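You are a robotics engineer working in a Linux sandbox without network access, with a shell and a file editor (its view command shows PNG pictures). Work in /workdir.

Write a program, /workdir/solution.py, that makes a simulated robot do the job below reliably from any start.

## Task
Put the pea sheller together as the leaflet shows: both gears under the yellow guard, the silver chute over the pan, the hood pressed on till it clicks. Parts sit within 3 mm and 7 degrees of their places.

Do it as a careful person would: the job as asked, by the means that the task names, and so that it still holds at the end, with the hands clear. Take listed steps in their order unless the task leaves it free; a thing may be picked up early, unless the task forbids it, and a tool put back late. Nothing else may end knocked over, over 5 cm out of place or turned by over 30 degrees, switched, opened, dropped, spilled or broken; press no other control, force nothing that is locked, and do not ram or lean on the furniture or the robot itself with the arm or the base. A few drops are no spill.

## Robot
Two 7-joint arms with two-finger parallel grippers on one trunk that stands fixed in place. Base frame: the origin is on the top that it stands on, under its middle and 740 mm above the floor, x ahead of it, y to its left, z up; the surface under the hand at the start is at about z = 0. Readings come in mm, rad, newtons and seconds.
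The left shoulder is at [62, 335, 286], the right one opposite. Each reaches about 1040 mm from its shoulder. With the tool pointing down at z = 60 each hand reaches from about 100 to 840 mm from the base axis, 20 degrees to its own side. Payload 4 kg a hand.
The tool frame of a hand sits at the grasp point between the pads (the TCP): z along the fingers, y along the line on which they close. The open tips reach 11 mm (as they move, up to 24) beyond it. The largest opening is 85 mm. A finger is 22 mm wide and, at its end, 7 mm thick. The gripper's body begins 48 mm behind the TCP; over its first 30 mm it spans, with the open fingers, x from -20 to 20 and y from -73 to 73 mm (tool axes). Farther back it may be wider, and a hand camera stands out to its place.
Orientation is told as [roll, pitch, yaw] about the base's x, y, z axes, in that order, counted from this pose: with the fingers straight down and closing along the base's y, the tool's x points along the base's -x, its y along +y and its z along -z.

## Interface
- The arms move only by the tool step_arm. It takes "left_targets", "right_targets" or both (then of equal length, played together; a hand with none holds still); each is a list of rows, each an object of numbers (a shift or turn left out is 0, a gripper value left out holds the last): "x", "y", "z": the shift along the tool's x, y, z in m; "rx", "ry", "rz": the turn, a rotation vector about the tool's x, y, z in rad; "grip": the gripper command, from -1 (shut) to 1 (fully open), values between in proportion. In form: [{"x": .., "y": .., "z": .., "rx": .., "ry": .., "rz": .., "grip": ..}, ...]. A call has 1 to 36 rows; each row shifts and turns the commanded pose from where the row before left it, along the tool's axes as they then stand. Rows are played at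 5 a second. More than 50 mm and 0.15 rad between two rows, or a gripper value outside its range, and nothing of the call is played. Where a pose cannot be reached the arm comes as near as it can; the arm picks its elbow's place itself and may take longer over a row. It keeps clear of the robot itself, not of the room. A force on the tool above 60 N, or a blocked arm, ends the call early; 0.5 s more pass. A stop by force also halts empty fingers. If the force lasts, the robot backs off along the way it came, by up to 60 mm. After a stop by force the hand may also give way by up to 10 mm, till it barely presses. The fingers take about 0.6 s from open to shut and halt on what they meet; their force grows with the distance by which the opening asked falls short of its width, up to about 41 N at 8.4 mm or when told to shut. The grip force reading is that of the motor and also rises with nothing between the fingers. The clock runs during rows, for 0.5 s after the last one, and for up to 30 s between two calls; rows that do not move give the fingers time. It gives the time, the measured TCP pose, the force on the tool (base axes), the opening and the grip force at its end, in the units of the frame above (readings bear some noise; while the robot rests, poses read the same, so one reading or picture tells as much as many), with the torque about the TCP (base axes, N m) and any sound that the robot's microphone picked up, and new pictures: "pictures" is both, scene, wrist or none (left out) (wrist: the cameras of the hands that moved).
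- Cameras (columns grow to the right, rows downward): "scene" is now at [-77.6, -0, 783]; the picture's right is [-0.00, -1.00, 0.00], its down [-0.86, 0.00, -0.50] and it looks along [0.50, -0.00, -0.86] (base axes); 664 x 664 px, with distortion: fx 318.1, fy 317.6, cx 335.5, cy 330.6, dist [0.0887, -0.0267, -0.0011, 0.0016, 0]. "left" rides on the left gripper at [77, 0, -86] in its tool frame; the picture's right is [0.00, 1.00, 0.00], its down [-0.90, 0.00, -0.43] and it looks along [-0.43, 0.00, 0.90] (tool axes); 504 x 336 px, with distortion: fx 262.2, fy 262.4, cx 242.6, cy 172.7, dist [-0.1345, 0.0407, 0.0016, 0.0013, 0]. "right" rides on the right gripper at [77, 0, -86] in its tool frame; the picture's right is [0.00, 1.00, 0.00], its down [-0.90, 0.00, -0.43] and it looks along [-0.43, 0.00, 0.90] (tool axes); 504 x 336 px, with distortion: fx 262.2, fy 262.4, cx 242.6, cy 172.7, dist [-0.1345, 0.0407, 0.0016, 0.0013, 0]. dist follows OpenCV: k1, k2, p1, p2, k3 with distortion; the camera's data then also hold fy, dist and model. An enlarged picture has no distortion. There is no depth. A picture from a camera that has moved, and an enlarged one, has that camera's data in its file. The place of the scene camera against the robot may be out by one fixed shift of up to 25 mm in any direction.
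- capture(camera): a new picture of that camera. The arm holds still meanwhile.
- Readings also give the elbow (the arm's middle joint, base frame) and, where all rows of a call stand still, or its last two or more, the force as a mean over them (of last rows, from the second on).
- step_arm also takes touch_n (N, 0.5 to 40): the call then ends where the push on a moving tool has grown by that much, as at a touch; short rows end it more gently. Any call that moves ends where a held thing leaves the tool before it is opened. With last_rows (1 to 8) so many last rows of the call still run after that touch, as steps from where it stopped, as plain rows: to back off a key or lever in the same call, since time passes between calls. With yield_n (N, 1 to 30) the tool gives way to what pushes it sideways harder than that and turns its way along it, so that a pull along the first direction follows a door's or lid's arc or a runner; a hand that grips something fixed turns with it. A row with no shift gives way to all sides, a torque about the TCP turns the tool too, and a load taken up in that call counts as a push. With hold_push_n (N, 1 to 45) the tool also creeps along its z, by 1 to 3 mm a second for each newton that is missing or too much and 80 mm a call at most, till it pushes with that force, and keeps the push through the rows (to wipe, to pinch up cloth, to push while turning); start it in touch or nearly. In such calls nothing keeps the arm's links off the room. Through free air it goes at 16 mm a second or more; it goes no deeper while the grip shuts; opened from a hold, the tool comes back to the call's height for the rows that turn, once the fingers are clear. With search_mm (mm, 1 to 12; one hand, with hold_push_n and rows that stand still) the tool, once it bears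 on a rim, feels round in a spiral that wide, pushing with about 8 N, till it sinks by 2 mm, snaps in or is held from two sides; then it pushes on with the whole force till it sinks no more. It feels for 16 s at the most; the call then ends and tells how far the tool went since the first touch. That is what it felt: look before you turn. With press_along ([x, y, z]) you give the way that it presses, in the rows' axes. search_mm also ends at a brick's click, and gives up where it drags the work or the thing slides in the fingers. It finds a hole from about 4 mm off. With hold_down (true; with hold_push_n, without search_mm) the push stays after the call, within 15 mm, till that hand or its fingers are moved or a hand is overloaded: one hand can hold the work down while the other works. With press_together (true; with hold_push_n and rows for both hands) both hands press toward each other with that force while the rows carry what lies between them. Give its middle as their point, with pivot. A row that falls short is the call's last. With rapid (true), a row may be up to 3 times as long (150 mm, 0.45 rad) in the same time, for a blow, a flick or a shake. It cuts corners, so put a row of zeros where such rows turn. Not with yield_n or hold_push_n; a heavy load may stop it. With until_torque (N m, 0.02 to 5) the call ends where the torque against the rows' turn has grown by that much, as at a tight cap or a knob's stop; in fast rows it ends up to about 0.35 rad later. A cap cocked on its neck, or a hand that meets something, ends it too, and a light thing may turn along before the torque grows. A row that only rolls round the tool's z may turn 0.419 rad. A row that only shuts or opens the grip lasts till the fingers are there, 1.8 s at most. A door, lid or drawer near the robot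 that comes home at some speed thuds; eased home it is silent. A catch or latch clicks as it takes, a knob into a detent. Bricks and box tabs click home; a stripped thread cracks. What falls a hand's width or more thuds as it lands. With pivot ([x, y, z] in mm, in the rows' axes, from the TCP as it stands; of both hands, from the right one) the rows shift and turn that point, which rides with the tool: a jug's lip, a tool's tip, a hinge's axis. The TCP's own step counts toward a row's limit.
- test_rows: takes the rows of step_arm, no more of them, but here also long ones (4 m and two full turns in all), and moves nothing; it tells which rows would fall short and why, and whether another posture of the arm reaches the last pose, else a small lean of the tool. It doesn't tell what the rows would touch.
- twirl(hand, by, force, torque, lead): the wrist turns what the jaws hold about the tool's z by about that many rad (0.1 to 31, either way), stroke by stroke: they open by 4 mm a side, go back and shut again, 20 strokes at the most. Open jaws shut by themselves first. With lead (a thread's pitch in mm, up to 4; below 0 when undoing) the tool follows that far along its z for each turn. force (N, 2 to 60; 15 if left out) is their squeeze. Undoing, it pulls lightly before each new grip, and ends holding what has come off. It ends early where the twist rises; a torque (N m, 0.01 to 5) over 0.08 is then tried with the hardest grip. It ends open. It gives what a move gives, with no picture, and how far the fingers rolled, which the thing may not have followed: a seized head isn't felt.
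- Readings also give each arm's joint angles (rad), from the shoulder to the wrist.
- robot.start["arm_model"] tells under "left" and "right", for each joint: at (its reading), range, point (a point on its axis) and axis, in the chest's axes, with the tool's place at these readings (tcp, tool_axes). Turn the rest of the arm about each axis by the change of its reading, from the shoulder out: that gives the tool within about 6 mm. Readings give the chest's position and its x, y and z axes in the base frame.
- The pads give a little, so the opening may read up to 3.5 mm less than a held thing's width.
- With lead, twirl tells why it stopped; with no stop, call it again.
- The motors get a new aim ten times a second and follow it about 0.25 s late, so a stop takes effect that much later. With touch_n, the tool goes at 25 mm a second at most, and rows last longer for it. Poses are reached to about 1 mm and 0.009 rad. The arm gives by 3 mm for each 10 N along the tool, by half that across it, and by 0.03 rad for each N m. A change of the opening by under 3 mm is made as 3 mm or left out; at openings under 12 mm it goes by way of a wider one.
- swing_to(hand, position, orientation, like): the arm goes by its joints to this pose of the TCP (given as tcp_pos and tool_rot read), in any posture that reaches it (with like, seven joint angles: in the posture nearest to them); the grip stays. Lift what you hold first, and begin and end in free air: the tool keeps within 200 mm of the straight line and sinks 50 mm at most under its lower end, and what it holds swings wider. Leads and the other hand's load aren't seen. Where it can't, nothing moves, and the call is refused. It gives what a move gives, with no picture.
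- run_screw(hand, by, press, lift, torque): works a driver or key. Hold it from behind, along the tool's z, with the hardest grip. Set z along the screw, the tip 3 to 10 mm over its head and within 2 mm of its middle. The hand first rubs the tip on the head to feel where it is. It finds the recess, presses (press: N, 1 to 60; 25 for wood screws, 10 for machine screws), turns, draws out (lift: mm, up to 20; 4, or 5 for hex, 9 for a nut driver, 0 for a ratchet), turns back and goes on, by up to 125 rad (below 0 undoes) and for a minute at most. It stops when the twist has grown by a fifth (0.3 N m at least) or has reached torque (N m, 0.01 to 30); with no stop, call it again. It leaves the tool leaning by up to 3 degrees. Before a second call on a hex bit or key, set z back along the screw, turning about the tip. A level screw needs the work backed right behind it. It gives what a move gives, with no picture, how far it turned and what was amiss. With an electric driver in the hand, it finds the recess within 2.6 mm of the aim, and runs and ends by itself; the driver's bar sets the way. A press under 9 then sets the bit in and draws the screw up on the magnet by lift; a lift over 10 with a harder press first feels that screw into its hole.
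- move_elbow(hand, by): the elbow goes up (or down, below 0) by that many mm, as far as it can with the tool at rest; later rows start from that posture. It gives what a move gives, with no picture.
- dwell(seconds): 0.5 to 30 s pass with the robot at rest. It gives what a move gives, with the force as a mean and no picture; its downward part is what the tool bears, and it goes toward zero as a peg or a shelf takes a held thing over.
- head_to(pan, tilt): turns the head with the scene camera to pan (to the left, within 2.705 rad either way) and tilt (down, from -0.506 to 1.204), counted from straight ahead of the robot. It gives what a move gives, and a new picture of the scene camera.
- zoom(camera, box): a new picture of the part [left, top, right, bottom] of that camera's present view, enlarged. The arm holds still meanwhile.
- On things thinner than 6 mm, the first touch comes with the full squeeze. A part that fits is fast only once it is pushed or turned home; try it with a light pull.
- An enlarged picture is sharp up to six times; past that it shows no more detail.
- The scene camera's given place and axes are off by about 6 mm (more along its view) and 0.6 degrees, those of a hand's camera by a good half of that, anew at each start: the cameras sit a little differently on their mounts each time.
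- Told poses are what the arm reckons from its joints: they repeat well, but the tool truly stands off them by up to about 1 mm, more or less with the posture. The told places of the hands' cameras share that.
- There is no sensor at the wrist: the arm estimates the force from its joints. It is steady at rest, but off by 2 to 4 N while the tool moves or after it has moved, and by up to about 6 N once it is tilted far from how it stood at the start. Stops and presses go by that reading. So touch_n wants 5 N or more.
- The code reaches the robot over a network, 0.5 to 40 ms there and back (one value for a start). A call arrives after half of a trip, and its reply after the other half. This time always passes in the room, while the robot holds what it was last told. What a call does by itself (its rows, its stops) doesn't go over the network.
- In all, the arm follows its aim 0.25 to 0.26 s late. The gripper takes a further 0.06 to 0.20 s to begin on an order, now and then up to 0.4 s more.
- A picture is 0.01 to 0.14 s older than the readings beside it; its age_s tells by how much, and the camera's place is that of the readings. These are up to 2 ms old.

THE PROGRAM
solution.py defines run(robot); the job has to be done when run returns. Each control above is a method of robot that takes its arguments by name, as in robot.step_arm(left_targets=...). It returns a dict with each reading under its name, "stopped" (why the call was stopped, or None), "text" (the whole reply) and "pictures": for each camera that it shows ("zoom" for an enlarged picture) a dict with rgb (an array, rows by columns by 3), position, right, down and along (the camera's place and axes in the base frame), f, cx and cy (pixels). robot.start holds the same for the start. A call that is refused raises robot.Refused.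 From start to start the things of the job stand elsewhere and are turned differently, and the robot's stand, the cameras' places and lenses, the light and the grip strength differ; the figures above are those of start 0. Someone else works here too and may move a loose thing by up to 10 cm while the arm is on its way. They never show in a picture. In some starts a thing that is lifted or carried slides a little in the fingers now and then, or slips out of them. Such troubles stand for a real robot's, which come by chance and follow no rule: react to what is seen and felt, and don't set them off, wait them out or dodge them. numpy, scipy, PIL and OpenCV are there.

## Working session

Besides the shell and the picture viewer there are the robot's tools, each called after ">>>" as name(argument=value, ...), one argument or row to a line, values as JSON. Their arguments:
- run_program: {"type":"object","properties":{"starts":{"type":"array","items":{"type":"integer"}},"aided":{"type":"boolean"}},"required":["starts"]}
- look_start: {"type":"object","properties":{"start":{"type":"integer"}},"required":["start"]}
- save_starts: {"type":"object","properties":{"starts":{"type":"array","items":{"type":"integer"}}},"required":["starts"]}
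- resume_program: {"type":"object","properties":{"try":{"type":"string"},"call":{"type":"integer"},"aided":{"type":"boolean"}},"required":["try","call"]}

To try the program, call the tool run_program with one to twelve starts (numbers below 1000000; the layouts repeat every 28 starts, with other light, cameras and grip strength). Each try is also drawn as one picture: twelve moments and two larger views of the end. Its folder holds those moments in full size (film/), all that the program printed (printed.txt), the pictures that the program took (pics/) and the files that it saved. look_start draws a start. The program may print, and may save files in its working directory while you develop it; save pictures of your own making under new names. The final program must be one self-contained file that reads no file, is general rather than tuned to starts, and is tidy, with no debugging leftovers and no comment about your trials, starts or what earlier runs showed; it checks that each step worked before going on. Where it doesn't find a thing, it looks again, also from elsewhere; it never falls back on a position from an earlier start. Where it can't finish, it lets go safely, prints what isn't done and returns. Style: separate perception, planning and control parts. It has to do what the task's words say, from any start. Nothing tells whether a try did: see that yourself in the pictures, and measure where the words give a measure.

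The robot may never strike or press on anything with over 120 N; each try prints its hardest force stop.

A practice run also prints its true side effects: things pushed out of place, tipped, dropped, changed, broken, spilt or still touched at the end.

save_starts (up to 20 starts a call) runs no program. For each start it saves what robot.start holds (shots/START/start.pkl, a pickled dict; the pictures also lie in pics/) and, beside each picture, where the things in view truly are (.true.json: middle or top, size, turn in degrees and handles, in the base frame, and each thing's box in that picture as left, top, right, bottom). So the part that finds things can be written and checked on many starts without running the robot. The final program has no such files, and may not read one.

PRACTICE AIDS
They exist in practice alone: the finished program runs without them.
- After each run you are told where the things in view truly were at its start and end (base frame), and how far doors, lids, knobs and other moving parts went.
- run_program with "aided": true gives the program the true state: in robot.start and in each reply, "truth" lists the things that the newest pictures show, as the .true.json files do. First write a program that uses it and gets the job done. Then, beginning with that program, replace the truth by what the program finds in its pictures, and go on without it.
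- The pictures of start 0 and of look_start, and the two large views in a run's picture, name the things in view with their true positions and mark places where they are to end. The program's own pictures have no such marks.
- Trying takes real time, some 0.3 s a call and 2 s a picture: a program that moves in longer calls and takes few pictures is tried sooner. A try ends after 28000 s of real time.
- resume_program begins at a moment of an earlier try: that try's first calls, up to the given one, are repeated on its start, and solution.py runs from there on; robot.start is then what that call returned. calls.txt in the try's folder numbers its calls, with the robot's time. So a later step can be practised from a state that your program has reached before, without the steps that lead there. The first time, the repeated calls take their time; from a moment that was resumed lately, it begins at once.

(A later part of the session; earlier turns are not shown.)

```bash
cd /workdir && cat src/30_perception.py
```

```text
# =============================================================================================
# Perception: finding the drawings in pictures
# =============================================================================================

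SURE = .5       # the score from which a sighting counts


def ramp(value, zero, one):
    return np.clip((value - zero) / (one - zero), 0, 1)


def hues_of(rgb):
    """Logarithms of red against green, of blue against green and of the brightness."""
    red, green, blue = np.moveaxis(rgb.astype(np.float32) + 4, -1, 0)
    return np.log(np.array([red / green, blue / green, (red + green + blue) / 3]))


def quartered(image):
    return cv2.resize(image, None, fx=1 / 4, fy=1 / 4, interpolation=cv2.INTER_AREA)


def grey(red, blue):
    return ramp(np.abs(red), .3, .18) * ramp(np.abs(blue + .04), .34, .22)


PAINTS = {
    'red': lambda red, blue, light: ramp(red, .2, .45) * ramp(red + blue, -.05, .2),
    'green': lambda red, blue, light: ramp(red, -.03, -.15) * ramp(blue, .02, -.08),
    'yellow': lambda red, blue, light: ramp(blue, -.12, -.3) * ramp(red, -.08, .03) * ramp(red, .8, .6)
    * ramp(light, -1.5, -1),
    'wood': lambda red, blue, light: ramp(blue, -.1, -.22) * ramp(red, -.02, .08) * ramp(red, .7, .5),
    'white': lambda red, blue, light: grey(red, blue) * ramp(light, -1.1, -.6),
    'silver': lambda red, blue, light: grey(red, blue),
    'shade': lambda red, blue, light: np.ones_like(light),
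    'black': lambda red, blue, light: grey(red, blue) * ramp(light, -.1, -.45),
}


class View:
    """A picture without distortion, the camera that took it, and the known bodies in it."""

    def __init__(self, rgb, f, middle, camera, hiders=(), light=None):
        self.rgb, self.f, self.middle, self.camera = rgb, f, np.array(middle, float), camera
        self.hiders = list(hiders)
        self.light = np.median(hues_of(rgb[::8, ::8])[2]) if light is None else light
        self._paints = {}

    @property
    def eye(self):
        return self.camera[:3, 3]

    def pixels(self, points):
        local = apply(inverse(self.camera), points)
        return local[..., :2] / np.maximum(local[..., 2:], 1) * self.f + self.middle

    def points_at(self, pixels, on, normal=Z):
        """Where the pixels' rays meet the plane through the point 'on'."""
        rays = np.insert((pixels - self.middle) / self.f, 2, 1, axis=-1) @ self.camera[:3, :3].T
        return self.eye + rays * np.abs(((on - self.eye) @ normal) / (rays @ normal))[..., None]

    def grain(self, point):
        """Millimetres per pixel at a point."""
        return apply(inverse(self.camera), point)[2] / self.f

    def crop(self, point, radius, grain):
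        """The view round a point, resampled to that many millimetres per pixel."""
        scale, half = self.grain(point) / grain, int(radius / grain)
        shift = half - self.pixels(point) * scale
        source = cv2.GaussianBlur(self.rgb, (0, 0), .45 / scale) if scale < .7 else self.rgb
        rgb = cv2.warpAffine(source, np.c_[np.eye(2) * scale, shift], (2 * half + 1,) * 2,
                             borderMode=cv2.BORDER_REPLICATE)
        return View(rgb, self.f * scale, self.middle * scale + shift, self.camera, self.hiders, self.light)

    def shows(self, points):
        """Which points lie in the picture with nothing before them."""
        pixels = self.pixels(points)
        shown = np.all((pixels > 2) & (pixels < np.array(self.rgb.shape[1::-1]) - 3), axis=1)
        return shown & in_sight(points, self.eye, self.hiders)

    def tones(self):
        return cv2.GaussianBlur((255 * (self.rgb / 255) ** .7).astype(np.float32), (0, 0), .8)

    def hues(self):
        return hues_of(cv2.GaussianBlur(self.rgb, (0, 0), 1))

    def paint(self, name):
        """How well each pixel goes with a colour."""
        if name not in self._paints:
            self._paints[name] = PAINTS[name](self.hues[0], self.hues[1], self.hues[2] - self.light)
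        return self._paints[name]

    def slopes(self):
        return [cv2.Sobel(self.tones, cv2.CV_32F, *order) / 8 for order in ((1, 0), (0, 1))]

    def texture(self):
        """The products xx, yy and xy of the sharp edges' unit normals, at a quarter of the size."""
        right, down = self.slopes
        products = np.stack([np.sum(a * b, axis=2) for a, b in ((right, right), (down, down), (right, down))], axis=2)
        power = products[..., :1] + products[..., 1:2] + 1e-6
        return quartered(products / power * ramp(np.sqrt(power), 5, 14))

    def strokes(self):
        """For eight directions, how surely an edge that faces that way runs through or near each pixel."""
        right, down = self.slopes
        maps = []
        for angle in np.arange(8) * np.pi / 8:
            c, s = np.float32(np.cos(angle)), np.float32(np.sin(angle))
            across, along = np.linalg.norm(c * right + s * down, axis=2), np.linalg.norm(c * down - s * right, axis=2)
            line = np.zeros((3, 3), np.uint8)
            line[1 + round(s), 1 + round(c)] = line[1 - round(s), 1 - round(c)] = 1
            ridge = ramp(across - along, 1, 6) * (across >= cv2.dilate(across, line))
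            maps.append(np.maximum.reduce([weight * cv2.dilate(ridge, np.ones((size, size), np.uint8))
                                           for size, weight in ((1, 1), (3, .75), (5, .25))]))
        return np.array(maps)


def in_sight(points, eye, bodies):
    """Which points none of the bodies hides from the eye."""
    shown = np.ones(len(points), bool)
    rays = points - eye
    for body in bodies:
        nearest = np.clip(rays @ (body.centre - eye) / np.sum(rays * rays, axis=1), 0, 1)
        test = shown & (np.linalg.norm(eye + rays * nearest[:, None] - body.centre, axis=1) < body.shape.radius)
        if test.any():
            shown[test] = ~body.hides(points[test], eye, body.blur)
    return shown


def outline(view, shape, at, most):
    """The edge points of a shape that a view shows, their pixels, the directions across the edges there,
    and what share they are of all that face the camera."""
    points, tangents = shape.edges_seen(apply(inverse(at), view.eye), most)
    shown = view.shows(apply(at, points))
    pixels = view.pixels(apply(at, points[shown]))
    along = unit(view.pixels(apply(at, points[shown] + .5 * tangents[shown])) - pixels)
    return points[shown], pixels, along[:, ::-1] * (-1, 1), shown.sum() / max(len(shown), 1)


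def painted(view, shape, at, most):
    """For each colour of a shape, the pixels at which a view should show it."""
    points, paints = shape.skin_seen(apply(inverse(at), view.eye), most)
    points = apply(at, points)
    shown = view.shows(points)
    pixels = np.round(view.pixels(points)).astype(int)
    groups = {name: pixels[shown & (paints == name)] for name in shape.paints}
    return {name: group for name, group in groups.items() if len(group) > 3}


def nearest_edges(view, pixels, across, reach):
    """How far across each pixel the best edge within reach lies, and how clear it is."""
    steps = np.arange(-reach - 2, reach + 3)
    lines = pixels[:, None] + across[:, None] * steps[:, None]
    profile = 0
    for side in range(-2, 3):
        at = (lines + side * across[:, None, ::-1] * (1, -1)).astype(np.float32)
        profile += cv2.remap(view.tones, at[..., 0], at[..., 1], cv2.INTER_LINEAR, borderMode=cv2.BORDER_REPLICATE) / 5
    slope = np.linalg.norm(profile[:, 2:] - profile[:, :-2], axis=2) / 2
    middle = slope[:, 1:-1]
    peaks = (middle >= slope[:, :-2]) & (middle > slope[:, 2:]) & (middle > 2)
    merit = peaks * np.sqrt(middle) * np.exp(-.5 * (steps[2:-2] / (.6 * reach)) ** 2)
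    rows, best = np.arange(len(pixels)), merit.argmax(axis=1)
    before, peak, after = (slope[rows, best + k] for k in range(3))
    offsets = steps[2:-2][best] + .5 * (before - after) / np.minimum(before - 2 * peak + after, -1e-6)
    found = merit[rows, best] > 0
    return np.where(found, offsets, 0), found * np.minimum(peak / 8, 1)


def adjust(shape, views, placing, spread, reaches):
    """The unknowns x that best lay the shape, at the pose placing(x, view), onto the edges in all views.
    The unknowns are expected near zero, within their spread."""
    spread = np.array(spread, float)
    x = np.zeros(len(spread))
    for reach in reaches:
        matches, weights, scales = [], [], []
        for view in views:
            at = placing(x, view)
            points, pixels, across, _ = outline(view, shape, at, 900)
            if len(points):
                span = max(2, int(reach / view.grain(apply(at, shape.middle))))
                offsets, clearness = nearest_edges(view, pixels, across, span)
                matches.append((view, points, pixels + across * offsets[:, None], across))
                weights.append(clearness)
                scales.append(np.full(len(points), .4 * span))
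        if not matches:
            break

        def misses(trial):
            return np.concatenate([np.sum((view.pixels(apply(placing(trial, view), points)) - targets) * across, axis=1)
                                   for view, points, targets, across in matches])
        miss, weights, scales = misses(x), np.concatenate(weights), np.concatenate(scales)
        slopes = np.array([(misses(x + probe / 1000) - miss) * 1000 for probe in np.diag(spread)]).T
        step = np.zeros(len(x))
        for _ in range(6):
            trusted = slopes.T * weights / (1 + ((miss + slopes @ step) / scales) ** 2) ** 2 / 2
            step = np.linalg.solve(trusted @ slopes + np.eye(len(x)), -trusted @ miss - x / spread)
        x = x + step * spread
    return x


@dataclass(eq=False)
class Sighting:
    pose: np.ndarray
    score: float = 0.0
    shown: float = 0.0


def judge(view, shape, at):
    """How well a shape at a pose accounts for what the view shows there."""
    _, pixels, across, shown = outline(view, shape, at, 600)
    colours = [view.paint(name)[spots[:, 1], spots[:, 0]].mean() for name, spots in painted(view, shape, at, 80).items()]
    if len(pixels) < 12 or not colours:
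        return Sighting(at)
    slack = np.hypot(.7, .35 / view.grain(apply(at, shape.middle)))
    offsets, clearness = nearest_edges(view, pixels, across, int(2 * slack + 1))
    edges = np.mean(ramp(clearness, .1, .6) * np.exp(-.5 * (offsets / slack) ** 2))
    return Sighting(at, edges * ramp(min(colours), 0, .65) * ramp(shown, .05, .3), shown)


def refine(view, shape, guess, spread, reach, axes=np.eye(3)):
    """Fit a shape that is near a guess; spread bounds the shifts and turns of its middle in the given axes."""
    pivot = pose(apply(guess, shape.middle), axes)
    rest = inverse(pivot) @ guess
    x = adjust(shape, [view], lambda x, _: pivot @ nudge(x) @ rest, spread, reach * np.array([1, .7, .5, .35, .25]))
    return judge(view, shape, pivot @ nudge(x) @ rest)


def coarse_grain(shape):
    return max(.75, shape.radius / 40)


def turn_steps(shape, span):
    """Angles up to span either way, close enough together for a search."""
    count = int(np.ceil(span * shape.radius / (2.8 * coarse_grain(shape))))
    return np.arange(-count, count + 1) * span / max(count, 1)


def locate(view, shape, guesses, reach, spread, axes=np.eye(3)):
    """The best sighting of a shape within reach (across and down the picture) of any of the guesses, which
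    share about one middle. They are slid in the plane of the first two axes; the best few are then fitted."""
    middle, grain = apply(guesses[0], shape.middle), coarse_grain(shape)
    size = np.linalg.norm(shape.verts - shape.middle, axis=1).max()
    patch = view.crop(middle, 1.3 * size + np.max(reach) + 6 * grain, grain)
    span = (np.ones(2) * reach / grain).astype(int)

    def slide(maps, pixels, *first):
        windows = sliding_window_view(maps, 2 * span[::-1] + 1, axis=(-2, -1))
        column, row = np.clip(np.round(pixels).astype(int) - span, 0, len(patch.rgb) - 2 * span - 1).T
        return windows[(*first, row, column)].sum(axis=0) / (len(pixels) + 4)
    ranked = []
    for guess in guesses:
        _, pixels, across, _ = outline(patch, shape, guess, 260)
        colours = [slide(patch.paint(name), spots) for name, spots in painted(patch, shape, guess, 40).items()]
        if len(pixels) > 10 and colours:
            facing = np.round(np.arctan2(across[:, 1], across[:, 0]) * 8 / np.pi).astype(int) % 8
            merit = slide(patch.strokes, pixels, facing) * (.3 + np.mean(colours, axis=0))
            shift = np.array(np.unravel_index(merit.argmax(), merit.shape)[::-1]) - span
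            start = apply(guess, shape.middle)
            moved = patch.points_at(patch.pixels(start) + shift, start, axes[:, 2]) - start
            ranked.append((merit.max(), shifted(guess, moved)))
    ranked.sort(key=lambda entry: -entry[0])
    best, tried = Sighting(guesses[0]), []
    for merit, guess in ranked:
        if len(tried) == 4 or merit < max(.3, .82 * ranked[0][0]):
            break
        if all(angle_between(guess, other) > .2 or gap_between(guess, other) > 3 * grain for other in tried):
            tried.append(guess)
            best = max(best, refine(view, shape, guess, spread, 2.8 * grain, axes), key=lambda seen: seen.score)
    return best


def lying_spread(kind):
    """How far a thing may be off its resting pose: rollers may lean on something, and the frame and the
    leaflet are first seen by a camera whose height is still in doubt."""
    if kind in (FRAME, LEAFLET):
        return 15, 15, 15, .01, .01, .2
    return (10, 10, 4, .06, .06, .2) if kind in (PLAIN, CRANK) else (10, 10, .5, .005, .005, .2)


def locate_lying(view, kind, point, reach, downs, floor):
    """Look for a kind of thing near a point, lying any way round with one of these sides down."""
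    guesses = []
    for down in downs:
        alike = sum(down @ twin[:3, :3] @ down > .99 for twin in kind.twins)
        middle = view.points_at(view.pixels(point), apply(kind.resting(down, 0, 0, 0, floor), kind.shape.middle))
        guesses += [kind.resting(down, *middle[:2], yaw, floor) for yaw in turn_steps(kind.shape, np.pi / alike)[1:]]
    return locate(view, kind.shape, guesses, reach, lying_spread(kind))


def blobs(view, kind, floor, allowed, most):
    """Points over a floor where the view shows unexplained corners in a kind's colour, the likeliest first."""
    shape = kind.shape
    height = apply(kind.resting(kind.downs[0], 0, 0, 0, floor), shape.middle)
    grain = view.grain(view.points_at(np.array(view.rgb.shape[1::-1]) / 2, height))
    size = min(shape.step * np.sqrt(shape.paints[shape.paint].sum()), 1.2 * shape.radius) / grain / 4
    colour, texture = quartered(view.paint(shape.paint)), view.texture
    rows, columns = np.nonzero(cv2.dilate(texture.sum(axis=2), np.ones((9, 9), np.uint8)) > .05)
    points = view.points_at(np.c_[columns, rows] * 4 + 1.5, Z * (floor + 1))
    free = np.zeros_like(colour)
    free[rows, columns] = allowed(points) & in_sight(points, view.eye, view.hiders)
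    xx, yy, xy = np.moveaxis(cv2.GaussianBlur(texture * free[..., None], (0, 0), size / 2), -1, 0)
    corners = np.maximum(xx + yy - np.hypot(xx - yy, 2 * xy), 0)
    likely = np.sqrt(corners * size) * cv2.GaussianBlur(colour * free, (0, 0), size / 2.5)
    peaks = (likely >= cv2.dilate(likely, np.ones((int(size) | 3,) * 2, np.uint8))) & (likely > .12)
    rows, columns = np.nonzero(peaks)
    order = np.argsort(-likely[rows, columns])[:most]
    return view.points_at(np.c_[columns, rows][order] * 4 + 1.5, height)


def discover(view, kind, count, allowed, downs, floor=0.0):
    """The poses of up to so many things of a kind that the view shows and that aren't known yet."""
    sightings, found = [], []
    for point in blobs(view, kind, floor, allowed, count + 5):
        sightings.append(locate_lying(view, kind, point, 7 + .35 * kind.shape.radius, downs, floor))
        if sum(seen.score > SURE + .15 for seen in sightings) == count:
            break
    for seen in sorted(sightings, key=lambda seen: -seen.score):
        if len(found) < count and judge(view, kind.shape, seen.pose).score > SURE:
            found.append(seen.pose)
            view.hiders.append(Body(kind.shape, seen.pose, 3))
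    return found


def discover_leaflet(view, allowed):
    """The leaflet's pose, or None. Its print is wiped from the picture, as it would only mislead."""
    blank = cv2.morphologyEx(cv2.blur(view.rgb, (3, 3)), cv2.MORPH_CLOSE, np.ones((35, 35), np.uint8))
    blank = View(blank, view.f, view.middle, view.camera, view.hiders, view.light)
    sightings = [locate_lying(blank, LEAFLET, point, 180, LEAFLET.downs, 0) for point in blobs(view, LEAFLET, 0, allowed, 3)]
    best = max(sightings, key=lambda seen: seen.score, default=Sighting(None))
    return best.pose if best.score > SURE - .1 else None


def lookalikes(kind, at):
    """The pose, and those that a poor view may have taken for it."""
    if kind is GUARD:
        return [at, at @ pose(kind.shape.centre) @ HALF_TURN @ pose(-kind.shape.centre)]
    if kind is CRANK:
        return [at, at @ pose(rotation=turn(X * (np.pi + np.sign(at[2, 1]) * .15)))]
    return [at]


def turned_about(at, point, rotvec):
    return pose(point, turn(rotvec)) @ pose(-point) @ at


def locate_near(view, kind, at, reach):
    """Look for a lying thing that was last seen at a pose."""
    middle = apply(at, kind.shape.middle)
    guesses = [turned_about(alike, middle, Z * yaw) for alike in lookalikes(kind, at)
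               for yaw in turn_steps(kind.shape, .3)]
    return locate(view, kind.shape, guesses, reach, lying_spread(kind))


def locate_held(view, kind, tool, grip):
    """Look for a part between the pads, where it may have slid or swung since it was at 'grip' in the tool's axes."""
    axes, pads = tool[:3, :3], apply(tool, 16 * Z)
    alikes = lookalikes(kind, tool @ grip) if kind is GUARD else [tool @ grip]
    guesses = [shifted(turned_about(alike, pads, axes[:, 1] * swing), axes[:, 2] * slide) for alike in alikes
               for swing in turn_steps(kind.shape, .4) for slide in (0, -3, 3, 6, 9)]
    return locate(view, kind.shape, guesses, (1.5, 10), (3, .4, 3, .015, .1, .015), axes)


def locate_seated(view, kind, seat):
    """Look for a part at its seat, or caught somewhat above it."""
    guesses = [shifted(seat, Z * height) for height in (0, 3, 6, 10, 15)]
    return locate(view, kind.shape, guesses, 2.5, (1.5, 1.5, 1.5, .05, .05, .03))


def calibrate(views, frame, spread):
    """The frame's pose, and the hand camera's error on its mount, from that camera's views of the frame."""
    def placing(x, view):
        return view.camera @ inverse(nudge(x[6:])) @ inverse(view.camera) @ frame @ nudge(x[:6])
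    x = adjust(FRAME.shape, views, placing, (*spread, 3, 3, 3, .008, .008, .008), (5, 4, 3, 2, 1.5, 1, 1, .7))
    score = np.mean([judge(view, FRAME.shape, placing(x, view)).score for view in views])
    return frame @ nudge(x[:6]), nudge(x[6:]), score


def stitched(tiles):
    """One view from enlarged pictures that a camera took from one place."""
    f = max(tile.f for tile in tiles)
    corners = [(np.array([(0, 0), tile.rgb.shape[1::-1]]) - tile.middle) * f / tile.f for tile in tiles]
    lo, hi = np.min(corners, axis=(0, 1)), np.max(corners, axis=(0, 1))
    rgb = np.zeros((*(hi - lo).astype(int)[::-1], 3), np.uint8)
    for tile in tiles:
        scale = f / tile.f
        cv2.warpAffine(tile.rgb, np.c_[np.eye(2) * scale, -lo - scale * tile.middle], rgb.shape[1::-1], rgb,
                       cv2.INTER_CUBIC, cv2.BORDER_TRANSPARENT)
    return View(rgb, f, -lo, tiles[0].camera, tiles[0].hiders)
```

```bash
cd /workdir && cat src/40_planning.py
```

```text
# =============================================================================================
# Planning: the arms' geometry, grasps and routes
# =============================================================================================

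HANDS = ('left', 'right')
TOOL_DOWN = np.diag([-1., 1., -1.])
LIMB_RADIUS = 48.0


@functools.cache
def draw_limb(length):
    angles = np.arange(8) * np.pi / 4
    return Shape([Prism(2, np.c_[np.cos(angles), np.sin(angles)] * (LIMB_RADIUS + 3), -40, length + 40)], 40)


class Chain:
    """The joints of one arm, from the robot's own model of it."""

    def __init__(self, model, chest):
        self.zero, self.limits = np.array(model['at']), np.array(model['range'])
        self.points, self.axes = apply(chest, model['point']), unit(np.array(model['axis']) @ chest[:3, :3].T)
        self.tool = chest @ pose(model['tcp'], Rotation.from_matrix(np.transpose(model['tool_axes'])).as_matrix())
        self.cross = np.array([np.cross(np.eye(3), axis) for axis in self.axes])
        self.shoulder = np.r_[self.points[0, :2], self.points[1, 2]]
        self.wrist = apply(inverse(self.tool), self.points[5])
        self.span = np.linalg.norm(np.diff(self.points[[1, 3, 5]], axis=0), axis=1).sum()

    def forward(self, joints):
        """The tool's pose, and a point and the direction of each joint's axis."""
        angles = (joints - self.zero)[:, None, None]
        links = np.tile(np.eye(4), (7, 1, 1))
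        links[:, :3, :3] += np.sin(angles) * self.cross + (1 - np.cos(angles)) * self.cross @ self.cross
        links[:, :3, 3] = self.points - np.einsum('nij,nj->ni', links[:, :3, :3], self.points)
        for k in range(1, 7):
            links[k] = links[k - 1] @ links[k]
        points = np.einsum('nij,nj->ni', links[:, :3, :3], self.points) + links[:, :3, 3]
        return links[6] @ self.tool, points, np.einsum('nij,nj->ni', links[:, :3, :3], self.axes)

    def follow(self, joints, goal):
        """The joints after a short move to a pose, made with the least motion as the robot makes it;
        None if the pose is out of reach that way."""
        for _ in range(25):
            tool, points, axes = self.forward(joints)
            error = np.r_[(goal[:3, 3] - tool[:3, 3]) / 1000, cv2.Rodrigues(goal[:3, :3] @ tool[:3, :3].T)[0][:, 0]]
            if np.abs(error).max() < 5e-4:
                free = np.all((joints > self.limits[:, 0] + .05) & (joints < self.limits[:, 1] - .05))
                return joints if free else None
            jacobian = np.vstack([np.cross(axes, tool[:3, 3] - points).T / 1000, axes.T])
            step = jacobian.T @ np.linalg.solve(jacobian @ jacobian.T + 2e-5 * np.eye(6), error)
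            joints = joints + step * min(1, .12 / np.abs(step).max())
        return None

    def skeleton(self, joints):
        """Foot, shoulder, elbow, wrist and the back of the hand."""
        tool, points, _ = self.forward(joints)
        return np.array([self.shoulder * (1, 1, 0), self.shoulder, points[3], points[5], apply(tool, -180 * Z)])

    def bodies(self, joints, width, blur):
        """The whole arm with its hand."""
        bones = self.skeleton(joints)
        limbs = [Body(draw_limb(round(np.linalg.norm(b - a), -1)), pose(a, rotation_between(Z, unit(b - a))), blur)
                 for a, b in zip(bones, bones[1:])]
        return limbs + [Body(draw_hand(round(width)), self.forward(joints)[0], blur)]


@dataclass(eq=False)
class Thing(Body):
    kind: Kind = None


def thing_at(kind, at):
    return Thing(kind.shape, at, kind=kind)


class Bench:
    """What is known of the table and of the things on it."""

    def __init__(self, spots):
        self.frame = None
        self.loose, self.seated = [], []
        self.ground = [spot[:2] for spot in spots]

    def bodies(self, but=None):
        return [body for body in (self.frame, *self.loose, *self.seated) if body not in (None, but)]

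    def add(self, kind, at):
        thing = thing_at(kind, at)
        self.loose.append(thing)
        self.ground.append(thing.centre[:2])

    def missing(self, kind):
        return kind.count - sum(thing.kind is kind for thing in self.loose + self.seated)

    def on_board(self, points):
        local, board = apply(inverse(self.frame.pose), points), FRAME.shape
        return np.all((local[..., :2] > board.lo[:2]) & (local[..., :2] < board.hi[:2]), axis=-1)


def depth_within(hull, points):
    """How far the points lie inside a convex outline on the table."""
    return -np.max(points[:, :2] @ hull.equations[:, :2].T + hull.equations[:, 2], axis=1)


@dataclass(eq=False)
class Grasp:
    pinch: Pinch
    closing: np.ndarray     # the tool's pose in the part's axes as the jaws begin to close
    held: np.ndarray        # the same once the part has turned square with the pads
    cost: float


@dataclass(eq=False)
class Load:
    kind: Kind
    grip: np.ndarray        # the part's pose in the tool's axes
    width: float


@dataclass(eq=False)
class Transfer:
    """How to bring a thing to its seat or, where that can't be done at once, to a better place on the table."""
    arm: object
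    thing: Thing
    grasp: Grasp
    opening: float
    path: list              # from where the hand is to where it looks at the thing
    target: np.ndarray
    final: bool


def grasps_of(kind, down):
    """All grasps of a part that lies with that side down."""
    floor = np.max(kind.shape.verts @ down)
    for pinch in kind.pinches:
        if abs(pinch.axis @ down) > .2:
            continue
        point = np.array(pinch.point, float)
        sink = unit(down - pinch.axis * (pinch.axis @ down))
        depth = min(pinch.depth, floor - point @ down - 3.2)
        for side, tilt, skew in itertools.product(SIDES, np.radians(np.arange(-66, 67, 11)), pinch.skews):
            across = side * pinch.axis
            ahead = np.cross(across, sink)
            along = sink * np.cos(tilt) + ahead * np.sin(tilt)
            tips = point + sink * (depth - 11 * abs(np.sin(tilt))) + ahead * 7 * np.sin(tilt)
            held = pose(tips - along * tip_reach(pinch.width), np.c_[np.cross(across, along), across, along])
            cost = pinch.cost + 1.2 * abs(tilt) + 3 * abs(skew)
            yield Grasp(pinch, turned_about(held, point, down * skew), held, cost)


def lean_of(tool):
    return np.arccos(np.clip(-tool[2, 2], -1, 1))


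def spin_between(a, b):
    """The turn about the upright that takes one pose nearest to the other."""
    change = b[:3, :3] @ a[:3, :3].T
    return np.arctan2(change[1, 0] - change[0, 1], change[0, 0] + change[1, 1])


def backed(tool, distance):
    return tool @ pose(-distance * Z)


def between(start, goal, longest, widest=.145):
    """Poses along the straight way to the goal, no more than so far and so wide apart."""
    rotvec = rotvec_of(inverse(start) @ goal)
    count = int(max(1, np.ceil(gap_between(start, goal) / longest), np.ceil(np.linalg.norm(rotvec) / widest)))
    return [pose(start[:3, 3] + (goal - start)[:3, 3] * share, start[:3, :3] @ turn(rotvec * share))
            for share in np.arange(1, count + 1) / count]


def crossing(corners, start, goal, spin):
    """Waypoints along a line through the corners, on which the tool spins about the upright as it tilts."""
    tilt = rotvec_of(start[:3, :3].T @ turn(-Z * spin) @ goal[:3, :3])
    lengths = np.cumsum(np.r_[0, np.linalg.norm(np.diff(corners, axis=0), axis=1) + 1])
    knots = lengths / lengths[-1]
    count = max(1, int(np.ceil((abs(spin) + np.linalg.norm(tilt)) / .8)))
    return [pose([np.interp(share, knots, column) for column in np.transpose(corners)],
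                 turn(Z * spin * share) @ start[:3, :3] @ turn(tilt * share))
            for share in np.unique(np.round(np.r_[knots, np.arange(count) / count], 3))]


@functools.cache
def feelers(shape, most):
    """Points that stand for a shape in tests for collisions."""
    return np.vstack([shape.verts, thinned(shape.points, most), thinned(shape.skin, most)])


LOOK_BACK = 90.0        # how far short of a grasp the hand stops to look
HOVER = 14.0            # how far above the mouth of its seat a part is looked at


class Planner:
    """Finds grasps and routes that keep clear of all that is known. 'confirm' asks the robot about a path."""

    def __init__(self, arms, bench, confirm):
        self.arms, self.bench, self.confirm = arms, bench, confirm
        self.air = [point[:2] for arm in arms for point in (*arm.chain.skeleton(arm.joints), arm.home[:3, 3])]

    def obstacles(self, arm, but=None):
        others = [body for other in self.arms if other is not arm for body in other.bodies()]
        return self.bench.bodies(but) + others + [Body(HEAD_POST, np.eye(4))]

    def hand_clearance(self, tool, width, obstacles, load=None, most=1500):
        points = feelers(draw_hand(round(width)), most)
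        if load:
            points = np.vstack([points, apply(load.grip, feelers(load.kind.shape, most))])
        points = apply(tool, points)
        lo, hi = points.min(0), points.max(0)
        return min([lo[2], 20.0] + [body.clearance(points) for body in obstacles if body.near(lo - 20, hi + 20)])

    def limbs_clear(self, arm, joints, obstacles, room):
        bones = arm.chain.skeleton(joints)[1:]
        balls = np.vstack([np.linspace(a, b, 8) for a, b in zip(bones, bones[1:])])[2:]
        lo, hi = balls.min(0) - 80, balls.max(0) + 80
        return (lo[2] > -15 and depth_within(room, bones).min() > -70
                and all(body.clearance(balls, LIMB_RADIUS) > 8 for body in obstacles if body.near(lo, hi)))

    def trace(self, arm, joints, waypoints, width=None, load=None, margin=0.0, but=None):
        """The joints after a path, or None if it is out of reach or blocked. Without a width the hand isn't tested."""
        obstacles = self.obstacles(arm, but)
        own = obstacles + arm.bodies()[:1]
        room = ConvexHull(self.air + self.bench.ground)
        for start, goal in zip(waypoints, waypoints[1:]):
            for tool in between(start, goal, 30, .15):
                joints = arm.chain.follow(joints, tool)
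                if joints is None or not self.limbs_clear(arm, joints, obstacles, room):
                    return None
                if width is not None and self.hand_clearance(tool, width, own, load, 150) < margin:
                    return None
        return joints

    def routes(self, arm, joints, start, goal, width, load=None, but=None):
        """Ways through free air, each with the joints at its end: up, across and down, the lowest first."""
        if gap_between(start, goal) < 45 and angle_between(start, goal) < .5:
            end = self.trace(arm, joints, [start, goal], width, None, 1, but)
            if end is not None:
                yield [goal], end
        points = feelers(draw_hand(round(width)), 150)
        if load:
            points = np.vstack([points, apply(load.grip, feelers(load.kind.shape, 150))])
        hang = max(-np.min(points @ tool[2, :3]) for tool in (start, goal))
        spin = spin_between(start, goal)
        spins = (spin, spin - np.copysign(2 * np.pi, spin))
        for turning, detour, height in itertools.product(spins, (False, True), (105, 172, 290)):
            up, over = (shifted(tool, Z * max(0, height + hang - tool[2, 3])) for tool in (start, goal))
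            hub = np.r_[320, .4 * arm.chain.shoulder[1], max(up[2, 3], over[2, 3])]
            across = crossing([up[:3, 3]] + [hub] * detour + [over[:3, 3]], start, goal, turning)
            end = self.trace(arm, joints, [start, up], but=but)
            if end is not None:
                end = self.trace(arm, end, across, width, load, 15, but)
            if end is not None:
                end = self.trace(arm, end, [over, goal], width, load, 2, but)
            if end is not None and np.all(np.abs(end[::2]) < arm.chain.limits[::2, 1] - .15):
                yield across + [goal], end

    def route(self, arm, goal):
        """A way from where the hand is to a pose, or None."""
        for path, _ in self.routes(arm, arm.joints, arm.tool, goal, arm.width, arm.load):
            if self.confirm(arm, path):
                return path
        return None

    @staticmethod
    def strain(arm, tool):
        """A cost for a pose that rises toward the ends of the arm's reach."""
        reach = np.linalg.norm(apply(tool, arm.chain.wrist) - arm.chain.shoulder)
        if not 258 < reach < arm.chain.span - 8:
            return np.inf
        return reach / 1500 + max(0, 310 - reach) / 100 + max(0, reach - arm.chain.span + 50) / 40

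    def opening_for(self, arm, thing, grasp):
        """How wide to open for a grasp, or None if there is no room for it."""
        obstacles = self.obstacles(arm, thing) + arm.bodies()[:1]
        tool, width = thing.pose @ grasp.closing, grasp.pinch.width
        askew = angle_between(grasp.closing, grasp.held)
        if self.hand_clearance(tool, width, obstacles) < 1.5:
            return None
        if askew > .05:
            squared = apply(tool @ inverse(grasp.held), feelers(thing.shape, 150))
            if min(body.clearance(squared) for body in obstacles) < 2:
                return None
        for spare, margin in ((22, 2.5), (14, 2.5), (8, 1.5)):
            opening = min(85, width + spare + 40 * askew)
            ways = (tool, backed(tool, 25), backed(tool, 55), shifted(tool, 30 * Z), shifted(tool, 70 * Z))
            if (self.hand_clearance(tool, opening, [thing]) > 1.5
                    and all(self.hand_clearance(at, opening, obstacles) > margin for at in ways)):
                return opening
        return None

    def picks(self, things):
        """All grasps of these things that are within reach, with their costs."""
        for thing in things:
            down, thing.pose = thing.kind.down_of(thing.pose)
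            for grasp, arm in itertools.product(grasps_of(thing.kind, down), self.arms):
                tool = thing.pose @ grasp.closing
                cost = grasp.cost + self.strain(arm, tool) + .08 * abs(spin_between(arm.tool, tool))
                if cost < np.inf:
                    at_hand = gap_between(arm.tool, backed(tool, LOOK_BACK)) < 30
                    yield cost - .4 * at_hand, arm, thing, grasp

    def seat_poses(self, step, frame):
        return [frame @ pose(step.seat) @ way for way in step.turns]

    def can_seat(self, arm, step, target, held, width):
        """Whether the hand has room to set a part at its seat and to let go of it."""
        tool = shifted(target @ held, Z * step.drop)
        obstacles = [self.bench.frame, *self.bench.seated]
        return (lean_of(tool) < step.lean and self.strain(arm, tool) < np.inf
                and all(self.hand_clearance(shifted(tool, Z * up), width + spare, obstacles) > .8
                        for up, spare in ((0, 0), (0, 8), (12, 8), (30, 8))))

    def carry(self, arm, thing, grasp, opening, target, hover, final):
        """A transfer by this grasp, if the arm can make all of it."""
        tool, load = thing.pose @ grasp.closing, Load(thing.kind, inverse(grasp.held), grasp.pinch.width)
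        look, lifted, above = backed(tool, LOOK_BACK), shifted(tool, 25 * Z), shifted(target @ grasp.held, Z * hover)
        for path, joints in itertools.islice(self.routes(arm, arm.joints, arm.tool, look, opening), 2):
            joints = self.trace(arm, joints, [look, tool, lifted], but=thing)
            if joints is None:
                continue
            for onward, end in itertools.islice(self.routes(arm, joints, lifted, above, load.width, load, thing), 2):
                if (self.trace(arm, end, [above, target @ grasp.held], but=thing) is not None
                        and self.confirm(arm, path + [tool] + onward + [target @ grasp.held])):
                    return Transfer(arm, thing, grasp, opening, path, target, final)
        return None

    def direct(self, step, picks):
        """A transfer straight into the frame."""
        options = []
        for (cost, arm, thing, grasp), target in itertools.product(picks, self.seat_poses(step, self.bench.frame.pose)):
            tool = target @ grasp.held
            if lean_of(tool) < step.lean:
                cost += lean_of(tool) + self.strain(arm, tool) + .08 * abs(spin_between(thing.pose @ grasp.held, tool))
                options.append((cost, arm, thing, grasp, target))
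        for _, arm, thing, grasp, target in sorted(options, key=lambda option: option[0]):
            if self.can_seat(arm, step, target, grasp.held, grasp.pinch.width):
                opening = self.opening_for(arm, thing, grasp)
                hover = step.mouth + HOVER - step.seat[2]
                transfer = opening and self.carry(arm, thing, grasp, opening, target, hover, True)
                if transfer:
                    return transfer
        return None

    def spots(self, arm, load, down, near, but=None):
        """Free places on the table where the hand can lay its load that side down, and take it again from above."""
        kind, held = load.kind, inverse(load.grip)
        if self.hand_clearance(kind.resting(down, 0, 0, 0) @ held, load.width, []) < 2:
            return
        grid = np.stack(np.meshgrid(np.arange(140, 720, 35), np.arange(-490, 500, 35)), axis=-1).reshape(-1, 2)
        reach = np.min([np.linalg.norm(grid - other.chain.shoulder[:2], axis=1) for other in self.arms], axis=0)
        inside = depth_within(ConvexHull(self.bench.ground), grid) > .6 * kind.shape.radius
        grid = grid[inside & (reach > 290) & (reach < 650)]
        obstacles = self.obstacles(arm, but) + arm.bodies()[:1]
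        easiest = sorted(grasps_of(kind, down), key=lambda grasp: grasp.cost)[:2]
        for x, y in grid[np.argsort(np.linalg.norm(grid - near[:2, 3], axis=1))]:
            if min(body.clearance(np.array([(x, y, 10.)]), 18) for body in obstacles) < 20:
                continue
            poses = [kind.resting(down, x, y, yaw) for yaw in np.arange(12) * np.pi / 6]
            for at in sorted(poses, key=lambda at: angle_between(at @ held, near)):
                points = apply(at, feelers(kind.shape, 150))
                if (self.strain(arm, at @ held) < .6 and min(body.clearance(points) for body in obstacles) > 18
                        and self.hand_clearance(shifted(at @ held, 12 * Z), load.width + 20, obstacles, most=150) > 10
                        and self.hand_clearance(at @ held, load.width + 20, obstacles, most=150) > 1.5
                        and any(self.hand_clearance(shifted(at @ grasp.held, 5 * Z), 85, obstacles, most=150) > 8
                                for grasp in easiest)):
                    yield at

    def indirect(self, picks):
        """A transfer to a place on the table from which the part is easier to take, turned upright if it isn't."""
        options = []
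        for cost, arm, thing, grasp in picks:
            kind, now = thing.kind, thing.kind.down_of(thing.pose)[0]
            for down, twin in itertools.product(kind.downs, kind.twins):
                tool = kind.resting(down, 0, 0, 0) @ twin @ grasp.held
                gain = kind.readiness(down) - kind.readiness(now)
                if abs(tool[2, 1]) < .2 and lean_of(tool) < 1.2 and (gain > .3 or down is now):
                    options.append((cost + lean_of(tool) - 6 * gain, arm, thing, grasp, down, twin))
        for _, arm, thing, grasp, down, twin in sorted(options, key=lambda option: option[0]):
            opening = self.opening_for(arm, thing, grasp)
            if opening:
                load = Load(thing.kind, inverse(twin @ grasp.held), grasp.pinch.width)
                for spot in itertools.islice(self.spots(arm, load, down, thing.pose @ grasp.closing, thing), 0, 12, 4):
                    transfer = self.carry(arm, thing, grasp, opening, spot @ twin, 25, False)
                    if transfer:
                        return transfer
        return None

    def transfer(self, step, things):
        picks = list(self.picks(things))
        return self.direct(step, picks) or self.indirect(picks)

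    def lookouts(self, arm, target, distance, bearings):
        """Poses from which the hand's camera looks at a point, turned by these angles from its shoulder's line."""
        toward = target - arm.chain.shoulder
        for bearing, tilt in bearings:
            tool = pose(rotation=turn(Z * (np.arctan2(toward[1], toward[0]) + bearing)) @ TOOL_DOWN @ turn(Y * tilt))
            yield shifted(tool, target - apply(tool @ arm.mount, distance * Z))
```

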